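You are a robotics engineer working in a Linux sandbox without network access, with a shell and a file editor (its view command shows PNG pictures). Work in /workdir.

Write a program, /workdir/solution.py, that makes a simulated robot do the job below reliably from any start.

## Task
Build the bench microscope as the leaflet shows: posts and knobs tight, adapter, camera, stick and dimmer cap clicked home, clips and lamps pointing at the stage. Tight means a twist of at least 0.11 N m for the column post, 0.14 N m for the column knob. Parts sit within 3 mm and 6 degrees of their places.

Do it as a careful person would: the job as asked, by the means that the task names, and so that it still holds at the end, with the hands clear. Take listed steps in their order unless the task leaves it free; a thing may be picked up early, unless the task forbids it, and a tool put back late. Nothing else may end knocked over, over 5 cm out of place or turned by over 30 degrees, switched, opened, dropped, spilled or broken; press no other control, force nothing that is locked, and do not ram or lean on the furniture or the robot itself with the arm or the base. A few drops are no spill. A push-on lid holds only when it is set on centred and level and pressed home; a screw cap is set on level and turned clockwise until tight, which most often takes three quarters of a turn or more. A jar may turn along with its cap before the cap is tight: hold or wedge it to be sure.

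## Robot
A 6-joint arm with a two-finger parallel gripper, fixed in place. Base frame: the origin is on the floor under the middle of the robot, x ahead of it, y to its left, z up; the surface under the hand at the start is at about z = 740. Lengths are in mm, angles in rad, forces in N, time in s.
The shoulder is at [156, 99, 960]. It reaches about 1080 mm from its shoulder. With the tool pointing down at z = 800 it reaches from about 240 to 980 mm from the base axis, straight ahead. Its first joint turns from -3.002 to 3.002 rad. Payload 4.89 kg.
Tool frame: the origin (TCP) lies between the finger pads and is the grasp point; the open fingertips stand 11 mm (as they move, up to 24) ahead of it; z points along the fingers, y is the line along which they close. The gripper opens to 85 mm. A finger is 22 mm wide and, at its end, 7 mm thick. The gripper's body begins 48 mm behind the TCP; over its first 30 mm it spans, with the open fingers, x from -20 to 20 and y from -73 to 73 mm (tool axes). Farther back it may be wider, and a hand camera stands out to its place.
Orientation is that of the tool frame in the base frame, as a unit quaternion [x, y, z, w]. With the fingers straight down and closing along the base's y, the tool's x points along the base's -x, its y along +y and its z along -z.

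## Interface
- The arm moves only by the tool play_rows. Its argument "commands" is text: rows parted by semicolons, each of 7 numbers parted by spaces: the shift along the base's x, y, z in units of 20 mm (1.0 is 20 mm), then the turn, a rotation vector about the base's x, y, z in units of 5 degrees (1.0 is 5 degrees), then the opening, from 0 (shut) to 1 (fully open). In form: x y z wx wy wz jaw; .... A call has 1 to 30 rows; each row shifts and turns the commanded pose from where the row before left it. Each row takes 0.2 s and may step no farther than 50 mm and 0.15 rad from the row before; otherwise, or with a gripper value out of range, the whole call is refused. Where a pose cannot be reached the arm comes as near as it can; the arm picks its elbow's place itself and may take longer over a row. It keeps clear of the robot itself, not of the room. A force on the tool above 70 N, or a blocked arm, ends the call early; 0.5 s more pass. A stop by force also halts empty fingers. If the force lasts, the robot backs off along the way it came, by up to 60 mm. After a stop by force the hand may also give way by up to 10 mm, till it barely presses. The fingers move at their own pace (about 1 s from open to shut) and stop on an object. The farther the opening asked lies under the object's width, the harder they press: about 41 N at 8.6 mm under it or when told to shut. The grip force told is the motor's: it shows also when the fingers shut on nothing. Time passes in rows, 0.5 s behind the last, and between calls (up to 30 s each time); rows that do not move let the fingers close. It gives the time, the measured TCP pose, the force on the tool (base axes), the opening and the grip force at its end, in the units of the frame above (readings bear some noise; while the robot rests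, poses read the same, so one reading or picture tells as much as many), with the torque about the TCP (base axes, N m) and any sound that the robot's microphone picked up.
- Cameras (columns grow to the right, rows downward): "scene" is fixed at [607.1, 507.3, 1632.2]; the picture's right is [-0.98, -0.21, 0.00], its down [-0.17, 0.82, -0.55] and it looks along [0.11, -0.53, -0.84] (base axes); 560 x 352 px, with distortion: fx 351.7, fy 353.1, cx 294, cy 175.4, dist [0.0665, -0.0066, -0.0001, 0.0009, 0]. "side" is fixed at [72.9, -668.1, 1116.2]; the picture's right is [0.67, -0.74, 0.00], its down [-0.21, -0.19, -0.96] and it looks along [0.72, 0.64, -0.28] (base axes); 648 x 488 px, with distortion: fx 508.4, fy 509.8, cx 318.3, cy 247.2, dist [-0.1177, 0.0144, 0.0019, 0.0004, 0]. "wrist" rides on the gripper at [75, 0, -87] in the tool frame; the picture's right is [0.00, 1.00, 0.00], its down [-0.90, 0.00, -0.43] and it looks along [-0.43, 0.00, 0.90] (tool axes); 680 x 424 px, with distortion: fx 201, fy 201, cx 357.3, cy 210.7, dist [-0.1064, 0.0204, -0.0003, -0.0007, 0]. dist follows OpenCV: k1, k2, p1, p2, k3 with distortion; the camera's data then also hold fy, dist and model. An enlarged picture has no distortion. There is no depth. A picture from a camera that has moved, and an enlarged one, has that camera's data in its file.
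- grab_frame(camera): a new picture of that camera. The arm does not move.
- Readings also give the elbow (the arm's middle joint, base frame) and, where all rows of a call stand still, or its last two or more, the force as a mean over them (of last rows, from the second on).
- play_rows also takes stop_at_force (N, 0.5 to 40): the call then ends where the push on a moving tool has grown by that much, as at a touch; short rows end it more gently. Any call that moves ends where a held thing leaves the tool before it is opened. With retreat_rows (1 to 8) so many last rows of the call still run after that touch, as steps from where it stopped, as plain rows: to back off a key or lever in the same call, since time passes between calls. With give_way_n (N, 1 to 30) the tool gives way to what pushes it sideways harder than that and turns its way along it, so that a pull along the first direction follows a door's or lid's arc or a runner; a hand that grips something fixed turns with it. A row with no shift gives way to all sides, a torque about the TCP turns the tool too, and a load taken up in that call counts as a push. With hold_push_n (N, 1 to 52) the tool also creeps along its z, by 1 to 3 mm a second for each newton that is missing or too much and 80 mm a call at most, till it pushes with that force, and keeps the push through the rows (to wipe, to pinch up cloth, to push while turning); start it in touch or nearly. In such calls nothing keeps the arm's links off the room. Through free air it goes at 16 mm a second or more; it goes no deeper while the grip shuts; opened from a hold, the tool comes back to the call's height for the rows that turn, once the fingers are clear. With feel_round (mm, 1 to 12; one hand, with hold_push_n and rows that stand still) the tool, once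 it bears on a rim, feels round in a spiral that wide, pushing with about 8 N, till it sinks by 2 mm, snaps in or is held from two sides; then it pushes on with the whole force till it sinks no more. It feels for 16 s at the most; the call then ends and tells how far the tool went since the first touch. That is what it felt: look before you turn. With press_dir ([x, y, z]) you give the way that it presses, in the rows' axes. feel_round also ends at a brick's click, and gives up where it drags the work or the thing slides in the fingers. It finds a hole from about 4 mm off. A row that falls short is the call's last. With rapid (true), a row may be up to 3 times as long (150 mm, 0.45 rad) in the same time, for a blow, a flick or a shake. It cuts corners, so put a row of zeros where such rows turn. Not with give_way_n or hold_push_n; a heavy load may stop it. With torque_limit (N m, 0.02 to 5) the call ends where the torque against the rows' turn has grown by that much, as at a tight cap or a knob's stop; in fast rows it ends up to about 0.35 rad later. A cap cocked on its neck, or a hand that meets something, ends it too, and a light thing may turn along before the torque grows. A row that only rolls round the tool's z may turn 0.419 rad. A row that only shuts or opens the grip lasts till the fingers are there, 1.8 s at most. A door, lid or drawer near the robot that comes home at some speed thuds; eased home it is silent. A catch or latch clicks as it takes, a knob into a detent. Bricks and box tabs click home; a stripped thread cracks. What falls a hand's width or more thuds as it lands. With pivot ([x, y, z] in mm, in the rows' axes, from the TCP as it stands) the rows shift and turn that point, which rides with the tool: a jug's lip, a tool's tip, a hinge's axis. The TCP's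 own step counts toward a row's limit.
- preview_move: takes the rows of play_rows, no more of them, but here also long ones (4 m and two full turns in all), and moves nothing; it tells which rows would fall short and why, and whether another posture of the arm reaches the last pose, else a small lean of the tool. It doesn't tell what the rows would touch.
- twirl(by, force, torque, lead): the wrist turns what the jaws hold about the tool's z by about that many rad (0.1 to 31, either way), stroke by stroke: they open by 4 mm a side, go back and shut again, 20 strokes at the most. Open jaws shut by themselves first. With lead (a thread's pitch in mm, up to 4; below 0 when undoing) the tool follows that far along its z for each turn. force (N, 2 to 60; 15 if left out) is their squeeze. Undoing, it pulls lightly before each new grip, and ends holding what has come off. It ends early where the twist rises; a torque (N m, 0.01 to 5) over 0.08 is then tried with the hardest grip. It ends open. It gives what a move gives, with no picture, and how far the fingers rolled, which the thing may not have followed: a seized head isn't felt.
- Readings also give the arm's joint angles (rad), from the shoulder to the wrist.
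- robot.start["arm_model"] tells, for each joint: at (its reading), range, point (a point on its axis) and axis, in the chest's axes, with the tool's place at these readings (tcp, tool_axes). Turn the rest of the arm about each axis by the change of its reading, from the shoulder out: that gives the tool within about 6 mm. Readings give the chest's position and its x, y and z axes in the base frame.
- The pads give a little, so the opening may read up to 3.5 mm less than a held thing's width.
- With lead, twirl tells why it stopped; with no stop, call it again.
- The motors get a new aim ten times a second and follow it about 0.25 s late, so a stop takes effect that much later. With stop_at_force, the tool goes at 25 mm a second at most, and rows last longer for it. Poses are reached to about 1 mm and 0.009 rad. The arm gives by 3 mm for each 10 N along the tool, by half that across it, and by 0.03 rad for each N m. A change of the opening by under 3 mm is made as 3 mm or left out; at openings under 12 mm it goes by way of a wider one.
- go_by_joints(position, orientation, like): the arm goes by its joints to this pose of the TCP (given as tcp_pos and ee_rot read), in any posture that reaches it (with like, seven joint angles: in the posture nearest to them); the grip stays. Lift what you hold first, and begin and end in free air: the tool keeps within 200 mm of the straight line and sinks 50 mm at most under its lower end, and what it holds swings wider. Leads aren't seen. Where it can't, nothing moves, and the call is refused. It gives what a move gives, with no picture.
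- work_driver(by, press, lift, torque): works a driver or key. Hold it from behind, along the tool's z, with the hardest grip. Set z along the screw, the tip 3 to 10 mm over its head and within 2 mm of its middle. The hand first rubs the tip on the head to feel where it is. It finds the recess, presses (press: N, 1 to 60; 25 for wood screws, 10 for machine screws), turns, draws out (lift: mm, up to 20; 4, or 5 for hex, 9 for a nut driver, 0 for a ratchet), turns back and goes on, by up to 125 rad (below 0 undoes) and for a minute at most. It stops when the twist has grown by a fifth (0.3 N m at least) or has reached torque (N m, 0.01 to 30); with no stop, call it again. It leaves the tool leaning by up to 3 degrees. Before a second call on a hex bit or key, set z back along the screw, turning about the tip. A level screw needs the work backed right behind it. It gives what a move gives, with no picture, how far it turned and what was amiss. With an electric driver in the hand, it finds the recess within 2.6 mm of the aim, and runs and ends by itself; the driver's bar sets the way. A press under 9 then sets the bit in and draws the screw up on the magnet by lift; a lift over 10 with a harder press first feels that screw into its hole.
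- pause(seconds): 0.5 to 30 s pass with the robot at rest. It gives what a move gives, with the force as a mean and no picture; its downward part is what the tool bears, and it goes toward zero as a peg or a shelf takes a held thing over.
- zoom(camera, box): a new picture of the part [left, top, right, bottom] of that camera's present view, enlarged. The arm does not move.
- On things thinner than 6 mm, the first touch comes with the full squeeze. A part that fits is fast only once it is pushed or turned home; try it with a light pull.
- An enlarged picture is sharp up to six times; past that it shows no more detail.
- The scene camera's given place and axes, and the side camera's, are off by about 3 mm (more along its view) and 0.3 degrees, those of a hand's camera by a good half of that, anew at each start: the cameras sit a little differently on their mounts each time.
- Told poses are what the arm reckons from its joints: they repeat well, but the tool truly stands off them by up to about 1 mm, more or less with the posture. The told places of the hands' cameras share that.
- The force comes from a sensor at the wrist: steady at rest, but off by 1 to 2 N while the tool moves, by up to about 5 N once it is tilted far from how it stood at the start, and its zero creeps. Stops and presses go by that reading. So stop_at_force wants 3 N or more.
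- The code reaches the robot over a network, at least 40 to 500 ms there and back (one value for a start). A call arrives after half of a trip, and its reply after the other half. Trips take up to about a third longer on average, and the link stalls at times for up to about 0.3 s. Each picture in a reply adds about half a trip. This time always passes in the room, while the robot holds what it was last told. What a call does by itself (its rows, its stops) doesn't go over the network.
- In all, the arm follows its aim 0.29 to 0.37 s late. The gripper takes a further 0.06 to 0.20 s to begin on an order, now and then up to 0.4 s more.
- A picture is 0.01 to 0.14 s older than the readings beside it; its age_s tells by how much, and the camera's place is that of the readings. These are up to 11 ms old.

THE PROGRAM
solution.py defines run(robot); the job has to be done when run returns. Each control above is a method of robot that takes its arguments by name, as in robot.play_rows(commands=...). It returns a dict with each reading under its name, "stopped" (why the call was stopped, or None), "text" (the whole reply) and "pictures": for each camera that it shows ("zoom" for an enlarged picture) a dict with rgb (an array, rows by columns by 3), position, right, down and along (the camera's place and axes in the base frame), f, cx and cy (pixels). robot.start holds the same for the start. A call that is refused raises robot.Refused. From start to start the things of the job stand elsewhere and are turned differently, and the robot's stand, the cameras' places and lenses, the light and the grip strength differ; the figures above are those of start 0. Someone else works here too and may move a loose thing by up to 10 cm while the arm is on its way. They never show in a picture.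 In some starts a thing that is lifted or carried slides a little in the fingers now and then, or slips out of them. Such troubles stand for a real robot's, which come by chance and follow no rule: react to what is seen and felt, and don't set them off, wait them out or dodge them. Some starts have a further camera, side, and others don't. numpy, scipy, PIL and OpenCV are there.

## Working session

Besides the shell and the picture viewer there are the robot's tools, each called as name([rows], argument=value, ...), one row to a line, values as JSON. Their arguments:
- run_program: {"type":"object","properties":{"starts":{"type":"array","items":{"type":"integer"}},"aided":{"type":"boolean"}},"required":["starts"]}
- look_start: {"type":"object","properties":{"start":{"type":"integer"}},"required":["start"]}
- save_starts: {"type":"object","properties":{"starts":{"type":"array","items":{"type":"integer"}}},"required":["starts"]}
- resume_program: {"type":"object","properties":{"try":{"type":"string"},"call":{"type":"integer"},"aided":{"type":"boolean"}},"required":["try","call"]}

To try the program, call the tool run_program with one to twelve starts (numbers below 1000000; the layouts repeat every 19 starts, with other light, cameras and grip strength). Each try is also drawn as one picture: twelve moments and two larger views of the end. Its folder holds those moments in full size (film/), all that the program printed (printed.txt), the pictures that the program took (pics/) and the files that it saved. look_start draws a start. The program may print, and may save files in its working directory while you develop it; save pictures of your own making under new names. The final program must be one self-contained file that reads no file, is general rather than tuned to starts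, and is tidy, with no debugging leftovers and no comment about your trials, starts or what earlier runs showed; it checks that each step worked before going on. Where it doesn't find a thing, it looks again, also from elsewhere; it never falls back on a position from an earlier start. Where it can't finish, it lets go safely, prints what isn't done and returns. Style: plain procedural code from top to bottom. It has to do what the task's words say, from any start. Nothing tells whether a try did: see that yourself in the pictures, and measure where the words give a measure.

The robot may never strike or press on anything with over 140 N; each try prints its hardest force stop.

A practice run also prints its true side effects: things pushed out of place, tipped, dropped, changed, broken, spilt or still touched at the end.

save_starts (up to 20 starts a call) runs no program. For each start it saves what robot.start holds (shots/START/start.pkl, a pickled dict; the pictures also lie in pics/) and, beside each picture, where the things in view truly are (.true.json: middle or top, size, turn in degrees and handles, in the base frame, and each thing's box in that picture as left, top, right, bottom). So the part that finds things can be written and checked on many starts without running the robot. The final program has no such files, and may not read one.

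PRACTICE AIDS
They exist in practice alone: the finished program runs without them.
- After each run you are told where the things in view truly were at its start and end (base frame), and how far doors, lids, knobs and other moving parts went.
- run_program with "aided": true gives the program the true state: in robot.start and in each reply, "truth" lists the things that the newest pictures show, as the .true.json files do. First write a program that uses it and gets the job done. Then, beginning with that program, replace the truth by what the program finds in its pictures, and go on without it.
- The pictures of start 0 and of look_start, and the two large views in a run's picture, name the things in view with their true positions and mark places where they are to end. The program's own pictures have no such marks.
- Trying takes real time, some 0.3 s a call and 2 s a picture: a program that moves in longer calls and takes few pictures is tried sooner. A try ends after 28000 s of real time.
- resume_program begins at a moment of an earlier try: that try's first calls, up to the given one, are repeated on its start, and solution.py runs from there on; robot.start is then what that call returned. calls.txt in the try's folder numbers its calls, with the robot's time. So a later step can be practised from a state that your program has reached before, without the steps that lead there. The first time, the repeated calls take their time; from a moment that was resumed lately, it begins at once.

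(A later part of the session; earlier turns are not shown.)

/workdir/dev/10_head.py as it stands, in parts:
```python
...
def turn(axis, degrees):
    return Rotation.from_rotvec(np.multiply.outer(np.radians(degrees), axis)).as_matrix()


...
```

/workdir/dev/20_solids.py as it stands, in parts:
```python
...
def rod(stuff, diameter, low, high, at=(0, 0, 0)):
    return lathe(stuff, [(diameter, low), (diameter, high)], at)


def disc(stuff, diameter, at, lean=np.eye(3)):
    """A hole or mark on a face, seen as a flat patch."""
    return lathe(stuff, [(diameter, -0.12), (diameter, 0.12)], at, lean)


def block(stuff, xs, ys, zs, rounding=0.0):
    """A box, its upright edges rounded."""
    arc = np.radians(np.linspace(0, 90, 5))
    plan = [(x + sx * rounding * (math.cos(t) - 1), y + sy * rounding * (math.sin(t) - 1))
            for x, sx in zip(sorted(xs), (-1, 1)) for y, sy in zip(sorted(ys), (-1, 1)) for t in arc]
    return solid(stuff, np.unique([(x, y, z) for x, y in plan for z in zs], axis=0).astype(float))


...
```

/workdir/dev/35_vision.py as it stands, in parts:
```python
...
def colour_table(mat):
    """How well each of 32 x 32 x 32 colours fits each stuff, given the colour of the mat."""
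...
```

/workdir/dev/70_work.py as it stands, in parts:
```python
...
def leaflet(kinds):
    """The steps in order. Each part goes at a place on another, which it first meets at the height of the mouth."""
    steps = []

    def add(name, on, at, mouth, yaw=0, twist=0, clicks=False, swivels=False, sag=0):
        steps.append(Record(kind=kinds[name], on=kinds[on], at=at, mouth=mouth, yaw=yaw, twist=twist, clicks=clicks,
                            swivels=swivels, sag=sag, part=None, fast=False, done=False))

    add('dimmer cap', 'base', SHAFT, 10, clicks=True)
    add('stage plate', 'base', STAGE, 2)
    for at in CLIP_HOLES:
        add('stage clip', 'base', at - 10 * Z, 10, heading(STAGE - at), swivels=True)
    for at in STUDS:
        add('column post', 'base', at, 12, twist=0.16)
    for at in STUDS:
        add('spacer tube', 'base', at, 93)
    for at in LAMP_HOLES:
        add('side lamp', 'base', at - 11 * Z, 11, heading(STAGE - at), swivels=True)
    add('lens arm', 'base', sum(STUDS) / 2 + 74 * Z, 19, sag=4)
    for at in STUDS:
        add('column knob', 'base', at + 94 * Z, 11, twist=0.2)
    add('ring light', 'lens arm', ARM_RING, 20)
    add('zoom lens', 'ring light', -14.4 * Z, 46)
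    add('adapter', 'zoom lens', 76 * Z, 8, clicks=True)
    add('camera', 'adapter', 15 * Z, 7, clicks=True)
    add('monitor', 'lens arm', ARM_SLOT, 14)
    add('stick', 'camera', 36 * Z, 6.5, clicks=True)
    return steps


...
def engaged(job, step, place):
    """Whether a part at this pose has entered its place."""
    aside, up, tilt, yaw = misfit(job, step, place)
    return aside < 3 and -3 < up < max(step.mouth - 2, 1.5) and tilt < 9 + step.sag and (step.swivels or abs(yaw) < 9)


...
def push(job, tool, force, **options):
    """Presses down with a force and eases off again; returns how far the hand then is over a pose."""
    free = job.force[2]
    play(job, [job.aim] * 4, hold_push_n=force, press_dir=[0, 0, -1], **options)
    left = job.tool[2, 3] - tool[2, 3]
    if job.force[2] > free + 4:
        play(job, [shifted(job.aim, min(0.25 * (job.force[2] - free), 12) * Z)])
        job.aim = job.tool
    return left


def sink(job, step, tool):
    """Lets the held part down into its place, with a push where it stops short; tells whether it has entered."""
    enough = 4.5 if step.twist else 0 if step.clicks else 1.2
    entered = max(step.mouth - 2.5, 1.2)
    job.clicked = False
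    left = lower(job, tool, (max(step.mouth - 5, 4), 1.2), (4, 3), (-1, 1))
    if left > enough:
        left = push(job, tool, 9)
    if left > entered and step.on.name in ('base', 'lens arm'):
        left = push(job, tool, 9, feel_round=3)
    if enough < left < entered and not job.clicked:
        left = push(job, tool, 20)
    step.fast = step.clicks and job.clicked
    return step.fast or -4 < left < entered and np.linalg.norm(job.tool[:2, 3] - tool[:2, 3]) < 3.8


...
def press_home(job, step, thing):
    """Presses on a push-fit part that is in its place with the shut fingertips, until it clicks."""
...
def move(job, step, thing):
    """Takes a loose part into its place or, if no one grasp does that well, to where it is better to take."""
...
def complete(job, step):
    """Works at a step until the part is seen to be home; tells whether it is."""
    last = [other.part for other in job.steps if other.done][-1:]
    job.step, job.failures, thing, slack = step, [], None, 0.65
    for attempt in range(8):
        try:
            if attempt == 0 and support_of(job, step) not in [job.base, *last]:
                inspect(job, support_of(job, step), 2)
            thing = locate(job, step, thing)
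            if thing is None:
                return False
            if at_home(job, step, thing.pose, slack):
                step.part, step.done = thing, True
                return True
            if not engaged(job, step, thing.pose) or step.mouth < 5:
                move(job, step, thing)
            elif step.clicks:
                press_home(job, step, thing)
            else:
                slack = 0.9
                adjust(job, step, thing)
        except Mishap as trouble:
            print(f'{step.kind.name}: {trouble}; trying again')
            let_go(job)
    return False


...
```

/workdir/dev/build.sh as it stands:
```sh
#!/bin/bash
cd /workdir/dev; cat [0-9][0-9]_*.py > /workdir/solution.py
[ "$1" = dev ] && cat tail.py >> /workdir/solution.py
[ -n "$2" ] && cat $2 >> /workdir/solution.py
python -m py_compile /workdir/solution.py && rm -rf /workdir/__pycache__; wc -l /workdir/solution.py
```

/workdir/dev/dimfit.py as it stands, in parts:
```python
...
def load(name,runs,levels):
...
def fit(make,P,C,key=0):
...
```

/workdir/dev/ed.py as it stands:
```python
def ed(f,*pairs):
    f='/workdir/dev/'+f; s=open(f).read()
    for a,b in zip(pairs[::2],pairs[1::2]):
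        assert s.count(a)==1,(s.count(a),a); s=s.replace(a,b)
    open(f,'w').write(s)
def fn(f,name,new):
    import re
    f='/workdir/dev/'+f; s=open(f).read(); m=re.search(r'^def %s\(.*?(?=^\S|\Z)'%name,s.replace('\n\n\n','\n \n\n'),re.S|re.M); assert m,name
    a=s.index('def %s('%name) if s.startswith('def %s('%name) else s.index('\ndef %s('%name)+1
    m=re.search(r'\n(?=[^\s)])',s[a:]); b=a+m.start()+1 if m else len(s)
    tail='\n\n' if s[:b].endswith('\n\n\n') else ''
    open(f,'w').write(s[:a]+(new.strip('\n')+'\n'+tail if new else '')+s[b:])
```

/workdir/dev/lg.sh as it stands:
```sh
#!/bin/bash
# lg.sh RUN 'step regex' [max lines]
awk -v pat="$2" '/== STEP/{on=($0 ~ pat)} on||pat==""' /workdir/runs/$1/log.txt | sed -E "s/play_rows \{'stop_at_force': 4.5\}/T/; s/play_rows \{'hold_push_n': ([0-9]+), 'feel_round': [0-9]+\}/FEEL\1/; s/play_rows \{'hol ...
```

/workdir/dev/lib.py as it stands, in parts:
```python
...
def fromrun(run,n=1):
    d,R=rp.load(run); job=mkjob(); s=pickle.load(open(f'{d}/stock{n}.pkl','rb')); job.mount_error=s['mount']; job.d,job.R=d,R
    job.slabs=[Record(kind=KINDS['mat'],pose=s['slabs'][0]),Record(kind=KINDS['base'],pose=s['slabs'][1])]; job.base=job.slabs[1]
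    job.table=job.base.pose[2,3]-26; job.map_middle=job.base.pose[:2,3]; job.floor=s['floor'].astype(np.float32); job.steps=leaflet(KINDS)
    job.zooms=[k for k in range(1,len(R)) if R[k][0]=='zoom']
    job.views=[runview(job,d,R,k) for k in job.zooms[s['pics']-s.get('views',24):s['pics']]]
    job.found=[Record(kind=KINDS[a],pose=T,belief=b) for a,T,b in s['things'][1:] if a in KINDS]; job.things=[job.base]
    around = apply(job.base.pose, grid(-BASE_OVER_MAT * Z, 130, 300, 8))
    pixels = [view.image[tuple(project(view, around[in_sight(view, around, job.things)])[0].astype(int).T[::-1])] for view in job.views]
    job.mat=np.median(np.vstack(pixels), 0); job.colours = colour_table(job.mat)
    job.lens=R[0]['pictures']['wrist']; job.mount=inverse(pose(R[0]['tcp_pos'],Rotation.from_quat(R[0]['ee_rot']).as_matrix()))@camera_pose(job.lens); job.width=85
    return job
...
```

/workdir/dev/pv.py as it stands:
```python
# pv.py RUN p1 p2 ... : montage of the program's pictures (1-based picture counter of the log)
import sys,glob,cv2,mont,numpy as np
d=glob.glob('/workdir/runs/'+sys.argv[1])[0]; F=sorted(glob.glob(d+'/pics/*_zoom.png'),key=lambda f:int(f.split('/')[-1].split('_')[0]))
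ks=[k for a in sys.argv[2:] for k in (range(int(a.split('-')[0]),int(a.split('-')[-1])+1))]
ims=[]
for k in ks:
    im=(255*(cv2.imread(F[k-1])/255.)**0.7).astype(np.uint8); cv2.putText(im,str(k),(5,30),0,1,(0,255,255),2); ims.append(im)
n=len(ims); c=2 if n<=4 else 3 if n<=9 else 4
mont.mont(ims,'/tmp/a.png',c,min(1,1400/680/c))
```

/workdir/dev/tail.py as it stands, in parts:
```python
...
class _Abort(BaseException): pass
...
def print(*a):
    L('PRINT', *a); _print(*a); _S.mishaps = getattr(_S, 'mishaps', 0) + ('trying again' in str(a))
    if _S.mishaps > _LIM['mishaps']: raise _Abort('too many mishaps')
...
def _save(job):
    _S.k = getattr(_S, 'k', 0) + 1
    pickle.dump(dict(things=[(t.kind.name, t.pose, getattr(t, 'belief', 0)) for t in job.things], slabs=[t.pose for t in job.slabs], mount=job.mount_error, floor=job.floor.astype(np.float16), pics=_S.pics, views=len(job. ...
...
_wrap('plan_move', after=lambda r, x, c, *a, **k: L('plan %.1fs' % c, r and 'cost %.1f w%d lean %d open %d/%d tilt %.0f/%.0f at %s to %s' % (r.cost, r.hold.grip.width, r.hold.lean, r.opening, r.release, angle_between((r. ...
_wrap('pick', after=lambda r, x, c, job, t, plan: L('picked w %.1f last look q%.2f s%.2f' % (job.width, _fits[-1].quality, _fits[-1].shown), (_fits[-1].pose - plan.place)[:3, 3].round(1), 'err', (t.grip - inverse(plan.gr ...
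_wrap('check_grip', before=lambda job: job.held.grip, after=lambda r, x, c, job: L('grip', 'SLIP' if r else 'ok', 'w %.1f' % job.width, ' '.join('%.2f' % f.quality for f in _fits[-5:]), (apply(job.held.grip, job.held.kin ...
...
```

resume_program(try="013_start1", call=660)

```text
start 1: the program ran to its end; ended at 1673 s after 168 calls; force stops 0; side effects: none; picture: runs/016_start1/film.png
truly, at the start (base frame, mm): stage plate middle [550.0, 93.0, 760.0], turned -88.0 degrees; stage clip middle [487.0, 243.0, 755.0], turned -41.0 degrees; spacer tube middle [809.0, 24.0, 777.0], turned 4.0 degrees; stage clip middle [545.0, 146.0, 753.0], turned 107.0 degrees; spacer tube middle [466.0, 143.0, 777.0], turned -127.0 degrees; lens arm middle [708.0, 108.0, 765.0], turned -90.0 degrees; ring light middle [683.0, -230.0, 764.0], turned 93.0 degrees; zoom lens middle [564.0, -218.0, 790.0], turned -19.0 degrees; small monitor middle [747.0, -232.0, 787.0], turned -90.0 degrees; side lamp middle [645.0, -304.0, 784.0], turned 87.0 degrees; side lamp middle [681.0, -340.0, 784.0], turned 101.0 degrees; column post middle [755.0, 250.0, 800.0], turned 180.0 degrees; column post middle [755.0, 206.0, 800.0], turned 180.0 degrees; column knob middle [602.0, 259.0, 760.0], turned 131.0 degrees; column knob middle [601.0, 170.0, 760.0], turned -61.0 degrees; mount adapter middle [591.0, -353.0, 759.0], turned 79.0 degrees
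truly, at the end (base frame, mm): stage plate middle [602.0, -71.0, 770.0], turned 90.0 degrees; stage clip middle [485.0, 246.0, 754.0], turned -32.0 degrees; spacer tube middle [689.0, -101.0, 803.0], turned -12.0 degrees; stage clip middle [545.0, 147.0, 753.0], turned 107.0 degrees; spacer tube middle [688.0, -41.0, 803.0], turned -127.0 degrees; lens arm middle [640.0, -57.0, 856.0], turned -90.0 degrees; ring light middle [602.0, -72.0, 854.0], turned 63.0 degrees; zoom lens middle [602.0, -71.0, 868.0], turned 11.0 degrees; small monitor middle [663.0, -12.0, 899.0], turned -90.0 degrees; side lamp middle [650.0, -144.0, 790.0], turned 123.0 degrees; side lamp middle [650.0, 1.0, 790.0], turned -123.0 degrees; column post middle [689.0, -102.0, 819.0], turned 131.0 degrees; column post middle [689.0, -42.0, 819.0], turned 173.0 degrees; column knob middle [689.0, -102.0, 872.0], turned 103.0 degrees; column knob middle [689.0, -42.0, 872.0], turned -53.0 degrees; mount adapter middle [601.0, -71.0, 913.0], turned 110.0 degrees
['stage clip', 'stage clip']
```

```bash
cd /workdir/dev; ./lg.sh 016_start1 '' 120 170 | grep -v "grip ok" | sed 's/last look //' | awk '/PUSH/{p=$0; next} /force/{print p, "| off", $6,$7,$8,$9; next} {print}'
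```

```text
c1 p0 == STEP 15 adapter cpu 2 real 1770 mem 109
c7 p3 inspect True 0.66 (-28.5 -280.7 -17.8 t0 y7) moved 0.6 
c7 p3 plan 1.0s cost 3.7 w34 lean 0 open 44/44 tilt 0/0 at [ 0. 0. 28.6] to (-18.6 0.6 135.3 t0 y30)
c15 p4 picked w 33.5 q0.86 s1.00 [ 0.1 -0.3 -0. ] err [-0.1 0. 0.4]
c24 p7 sighted e0.74 s0.44 [ 0.2 -0.1 0. ]
c27 p7 T [-18.5 0.7 172.3] F [-0.1, -0.8, -0.4] w 33.5
c27 p7 touch left 8.2
c28 p7 PUSH6 [-18.4 0.7 171.3] F [-1.5, -0.3, 5.0] w 33.5 | off [0.2 0.1 7.2] 
c29 p7 PUSH9 [-18.4 0.6 170.8] F [-2.2, 0.0, 7.7] w 33.5 | off [0.2 0. 6.7] 
c31 p8 PUSH14 [-18.3 0.6 170. ] F [-2.8, 0.0, 12.2] w 33.5 | off [0.3 0. 5.9] 
c32 p8 PUSH20 [-18.6 0.3 168.1] F [-4.2, 0.5, 17.7] w 33.5 | off [ 0. -0.3 4.
c33 p8 PUSH26 [-18.3 0.3 162.8] F [-7.3, 0.1, 22.3] w 33.5 ['snap'] | off [ 0.3 -0.3 -1.3]
c35 p9 relaxed [ 0.5 -0.2 -1. ] [-1.8 -2. 8.7]
c42 p11 inspect True 0.77 (-18.7 1.0 136.3 t0 y27) moved 1.1 misfit 0.4 1.0 0.0 0.0
c42 p11 == STEP 16 camera cpu 3 real 1901 mem 164
c48 p14 inspect True 0.65 (-124.8 -161.6 -19.3 t0 y9) moved 1.6 
c48 p14 plan 0.1s cost 1.4 w50 lean 0 open 60/60 tilt 0/0 at [ 0. 0. 31.9] to (-18.7 1.0 151.3 t0 y-0)
c56 p15 picked w 49.9 q0.81 s1.00 [ 0.8 0.1 -0. ] err [0.3 0. 0.4]
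c65 p18 sighted e0.65 s0.31 [ 0.1 -0.2 -0. ]
c69 p18 touch left 0.1
c70 p18 PUSH6 [-18.2 0.7 183.1] F [-0.9, -0.7, 4.5] w 49.9 | off [ 0.4 -0.1 -0.4]
c71 p18 PUSH9 [-18.3 0.4 182.8] F [-0.7, -0.2, 8.6] w 49.9 | off [ 0.3 -0.4 -0.7]
c73 p19 PUSH14 [-18.4 0.9 182.4] F [-1.2, -1.0, 12.2] w 49.9 | off [ 0.2 0.1 -1.1]
c74 p19 PUSH20 [-18.6 0.3 181.8] F [-1.4, 0.5, 17.6] w 49.9 ['snap'] | off [ 0. -0.5 -1.7]
c76 p20 relaxed [ 0.5 -0.3 -1.3] [ 0.4 -1.7 8.5]
c83 p22 inspect True 0.79 (-19.4 1.0 149.9 t0 y-0) moved 1.5 misfit 0.7 -1.4 0.0 -0.4
c83 p22 == STEP 17 monitor cpu 4 real 1985 mem 164
c87 p24 support True 0.64 (68.6 0.2 73.5 t0 y-0) moved 0.9 
c93 p27 inspect True 0.58 (127.3 -159.8 -19.1 t0 y0) moved 0.1 
c93 p27 plan 0.1s cost 1.7 w12 lean 0 open 22/22 tilt 0/0 at [ 0. 0. 73.3] to (44.1 59.3 93.5 t0 y-0)
c101 p28 picked w 12.1 q0.82 s1.00 [ 0.1 -0.6 -0. ] err [0.4 0. 0.3]
c111 p31 sighted e0.62 s0.20 [ 0.3 -0.1 -0. ]
c116 p31 sink True off [-0.2 -0.5 -0.5] F [-0.1 -1.9 -1.5]
c123 p33 inspect True 0.63 (44.7 59.9 92.6 t2 y0) moved 1.3 misfit 0.8 -0.9 1.7 0.2
c123 p33 == STEP 18 stick cpu 6 real 2041 mem 165
c127 p35 support True 0.74 (-19.9 0.8 150.3 t0 y-1) moved 0.7 
c133 p38 inspect True 0.59 (-94.5 -304.7 -18.0 t0 y-0) moved 0.5 
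c133 p38 plan 0.1s cost 2.0 w17 lean 0 open 27/27 tilt 0/0 at [ 1.2 0. 39. ] to (-19.9 0.8 186.3 t0 y-1)
c141 p39 picked w 16.8 q0.67 s1.00 [-0.3 -0.1 -0. ] err [-0. 0. 0.2]
c150 p42 sighted e0.81 s0.84 [ 0.8 0.3 -0. ]
c154 p42 T [-17.6 1. 227.5] F [-0.2, -0.3, 0.0] w 16.8
c154 p42 touch left 2.1
c155 p42 PUSH6 [-17.8 0.9 226.6] F [-1.2, -0.2, 6.3] w 16.8 | off [-0. -0. 1.2] 
c156 p42 PUSH9 [-17.9 0.7 226.3] F [-2.2, 0.1, 10.5] w 16.8 | off [-0.1 -0.2 0.9] 
c158 p43 PUSH14 [-17.9 0.7 225.5] F [-2.4, 0.3, 13.0] w 16.8 ['snap'] | off [-0.1 -0.2 0.1] 
c160 p44 relaxed [ 0.1 -0.3 0.4] [-1.1 -0.1 6.6]
c167 p46 inspect True 0.65 (-20.0 0.6 186.8 t0 y-1) moved 0.6 misfit 0.2 0.6 0.0 0.2
c168 p46 PRINT ['stage clip', 'stage clip']
c168 p46 END cpu 7
```

View /workdir/runs/016_start1/film.png

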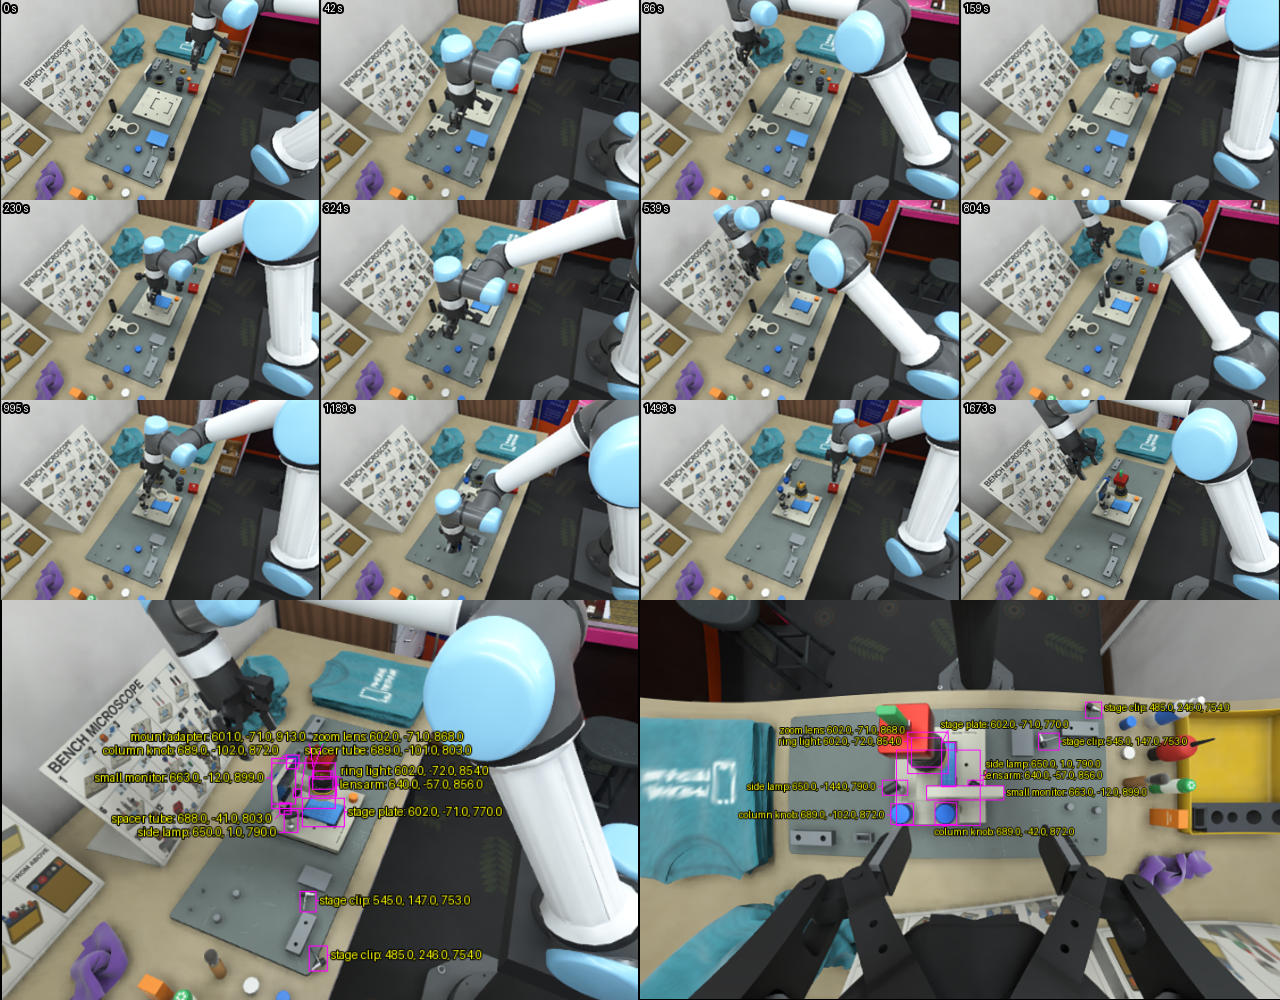

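```bash
cd /workdir/dev; grep "sink False" ../runs/015_start1/log.txt | sed -E 's/.*off \[//; s/\].*//' | awk '{printf "%s ", $3}'; echo; grep "hold_push_n': 9" ../runs/015_start1/log.txt | sed -E "s/.*9\} \[//; s/\].*//" | awk '{printf "(%.1f %.1f %.1f) ", $1,$2,$3}' | cut -c1-1300; echo; grep -c SLIP ../runs/015_start1/log.txt; python pv.py 016_start1 7 8 9 10 18 19 42 43 44
```

```text
6.7 7.1 6.9 7.3 7.5 10.7 7.4 7.1 7.3 7.1 6.8 6.9 8.7 7.1 6.9 6.8 6.8 7.1 6.9 6.9 6.5 7. 7.3 6.9 6.9 7.1 6.7 6.8 6.6 6.8 6.6 6.5 6.9 7.4 7.3 9.8 7.3 9. 9.8 7.3 6.7 6.7 9. 6.8 8.4 6.5 6.3 6.6 7.3 6.9 7.1 7. 7.1 7.1 6.7 9.6 6.9 6.9 7. 6.7 6.6 6.5 6.2 8.9 
(-18.6 0.6 170.3) (-19.5 1.0 170.2) (-18.0 0.6 170.1) (-20.3 1.1 170.1) (-20.0 1.7 170.1) (-21.6 -0.0 173.6) (-21.1 2.9 170.1) (-20.9 1.2 169.6) (-18.7 0.1 171.2) (-19.3 0.2 171.1) (-17.5 0.7 170.8) (-19.8 1.2 170.6) (-17.7 1.4 172.7) (-19.4 -0.6 170.7) (-19.8 1.0 170.4) (-17.9 -1.2 170.6) (-18.7 0.3 170.5) (-19.3 0.1 170.7) (-17.4 0.6 170.5) (-21.0 -0.4 170.3) (-17.8 1.5 170.4) (-20.4 -0.9 170.1) (-19.7 0.4 170.4) (-18.5 -0.8 170.0) (-18.3 -0.8 170.6) (-18.3 -0.9 170.8) (-17.4 -0.0 170.7) (-18.0 0.2 170.6) (-17.4 0.4 170.6) (-17.8 -1.7 170.8) (-18.7 0.5 170.5) (-16.3 -4.4 170.2) (-17.4 1.0 169.9) (-16.5 0.7 170.3) (-15.9 0.5 170.4) (-19.1 -0.6 173.0) (-16.2 0.7 170.1) (-18.9 -2.3 171.9) (-18.1 2.4 172.8) (-16.4 -0.8 170.2) (-17.8 0.2 170.6) (-18.1 0.4 170.5) (-15.8 0.5 172.8) (-18.8 0.2 171.0) (-16.7 2.4 172.7) (-19.5 -0.7 170.5) (-18.7 0.9 170.2) (-18.2 -1.6 170.4) (-17.6 -0.2 171.2) (-17.8 0.3 170.7) (-17.0 -0.2 171.2) (-18.4 -0.7 170.9) (-17.2 -0.1 170.8) (-17.7 -1.4 170.8) (-18.2 0.6 170.4) (-16.9 -2.2 173.2) (-18.0 0.1 170.2) (-17.8 -0.2 169.9) (-16.4 0.4 170.2) (-20.5 -0.7 169.8) (-18.6 0.7 169.8) (-22.2 -2.5 169.4) (-21.4 -0.8 169.2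) (-21.6 -3.8 171.6) 

11
```

View /tmp/a.png

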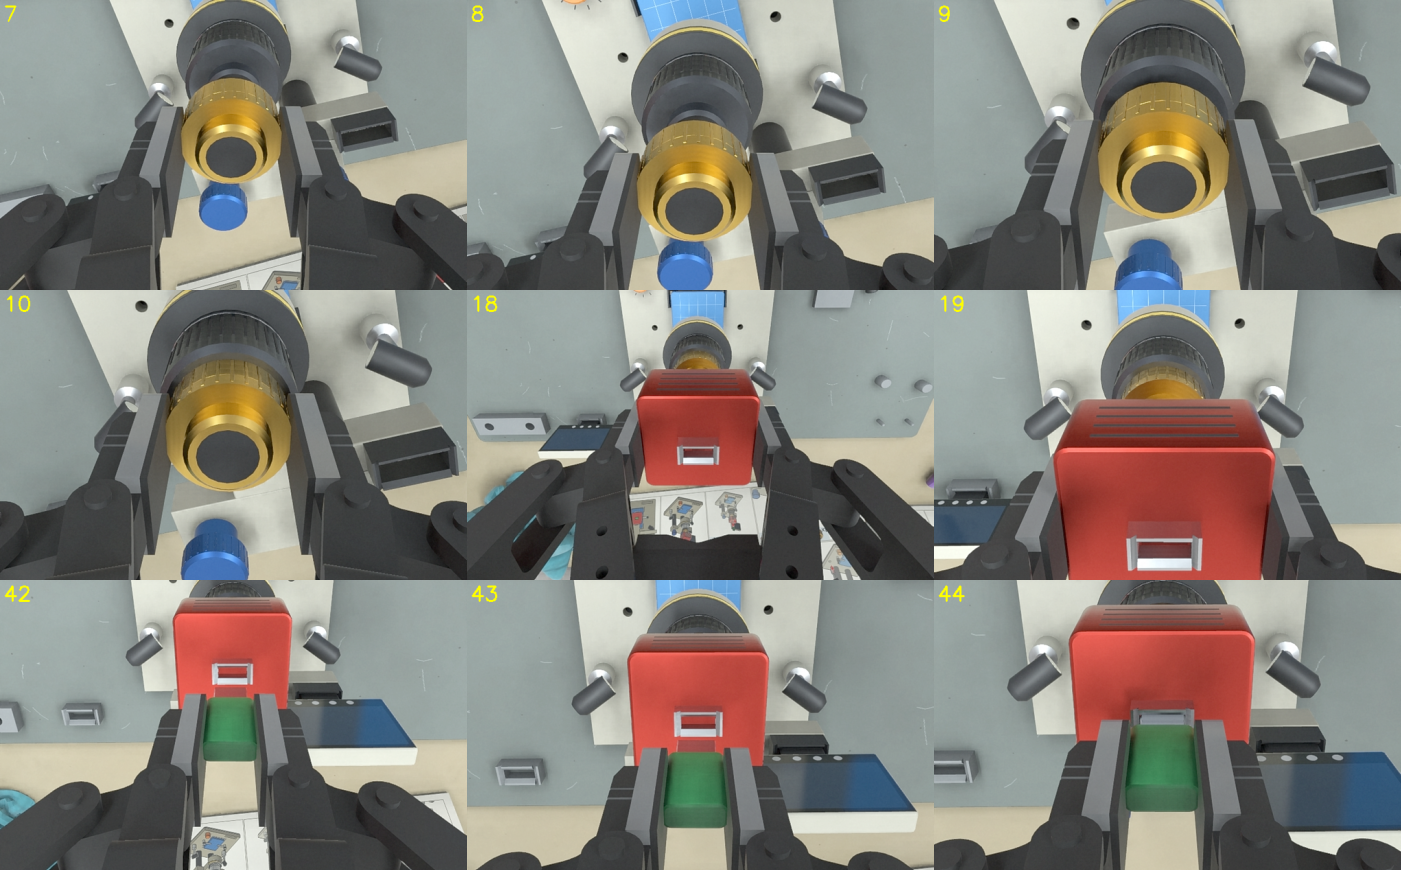

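```bash
cd /workdir/dev; export OMP_NUM_THREADS=1 OPENBLAS_NUM_THREADS=1; cat > e.py <<'E'
from ed import *
ed('70_work.py',"76 * Z, 8, clicks","77 * Z, 10, clicks",
"min(0.25 * (job.force[2] - free), 12)","0.3 * (job.force[2] - free)",
"""    if enough < left < entered and not job.clicked:
        left = push(job, tool, 20)
""","""    for force in (20, 28) if step.clicks else (18,):
        if enough < left < entered and not job.clicked:
            left = push(job, tool, force)
""",
"enough = 4.5 if step.twist else 0 if step.clicks else 1.2","enough = 4.5 if step.twist else -3 if step.clicks else 1.2",
"""    job.step, job.failures, thing, slack = step, [], None, 0.65
""","""    job.step, job.failures, thing, slack, pressed = step, [], None, 0.65, False
""",
"""            if not engaged(job, step, thing.pose) or step.mouth < 5:
                move(job, step, thing)
            elif step.clicks:
                press_home(job, step, thing)
""","""            if not engaged(job, step, thing.pose) or step.mouth < 5 or pressed:
                move(job, step, thing)
                pressed = False
            elif step.clicks:
                press_home(job, step, thing)
                pressed = True
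""")
ed('lib.py',"""    job.mat=np.median(np.vstack(pixels), 0); job.colours = colour_table(job.mat)
    job.lens""","""    if pixels: job.mat=np.median(np.vstack(pixels), 0); job.colours = colour_table(job.mat)
    else: job.colours=pickle.load(open(sorted(glob.glob(d+'/state*.pkl'))[0],'rb'))['colours'].astype(np.float32)
    job.lens""")
E
python e.py; cat > e.py <<'E'
from dimfit import *
R=['016_start1']
print('camera'); fit(lambda w,s,t,h,a,b,r:[block('red', (-w, w), (-w, w), (s, t), r), rod('any', 34, 0, s),block('any', (-a, a), (-b, b), (t, h))],dict(w=25,s=8,t=35,h=41.5,a=4.85,b=8.6,r=3.5),load('camera',R,(-18,151.3)))
print('monitor'); fit(lambda s,t,a,b,c,d,e:[block('cream', (-5.7, e), (-40, 40), (s, t), 1), block('screen', (-6, -5), (-c, c), (a, b)),block('any', (-4, 4), (-13, 13), (0, s))]+[disc('metal', 4.5, (-6, y, d), turn(Y, 90)) for y in (-17, -5.7, 5.7, 17)],dict(s=21,t=77,a=22,b=76.5,c=39,d=27.5,e=6),load('monitor',R,(-18,93.6)),1)
print('stick'); fit(lambda a,b,s,t,r:[block('green', (-a, a), (-b, b), (s, t), r), block('metal', (-2.25, 2.25), (-6, 6), (0, s))],dict(a=4,b=8.5,s=10,t=36,r=2.5),load('stick',R,(-18,186.8)))
E
python e.py 2>&1 | sed 's/np.float64//g'
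cat > exp.py <<'E'

def take_stock(job, first=None):
    _save(job); raise _Abort('sweep only')
E
echo "900 0" > limits.txt; ./build.sh dev exp.py
```

```text
camera
start 0.205 2
end 0.311 {'w': 24.5, 's': 10.5, 't': 36, 'h': 40.75, 'a': 6.85, 'b': 7.6, 'r': 2.5} free z [(0.2), (-0.1)]
monitor
start 0.153 2
end 0.195 {'s': 22, 't': 76, 'a': 21, 'b': 75.0, 'c': 38.5, 'd': 27.5, 'e': 6} free z [(-0.1), (0.1)]
stick
start 0.231 2
end 0.295 {'a': 5.5, 'b': 8.0, 's': 11.5, 't': 36, 'r': 2.0} free z [(-0.7), (-0.3)]
1858 /workdir/solution.py
```

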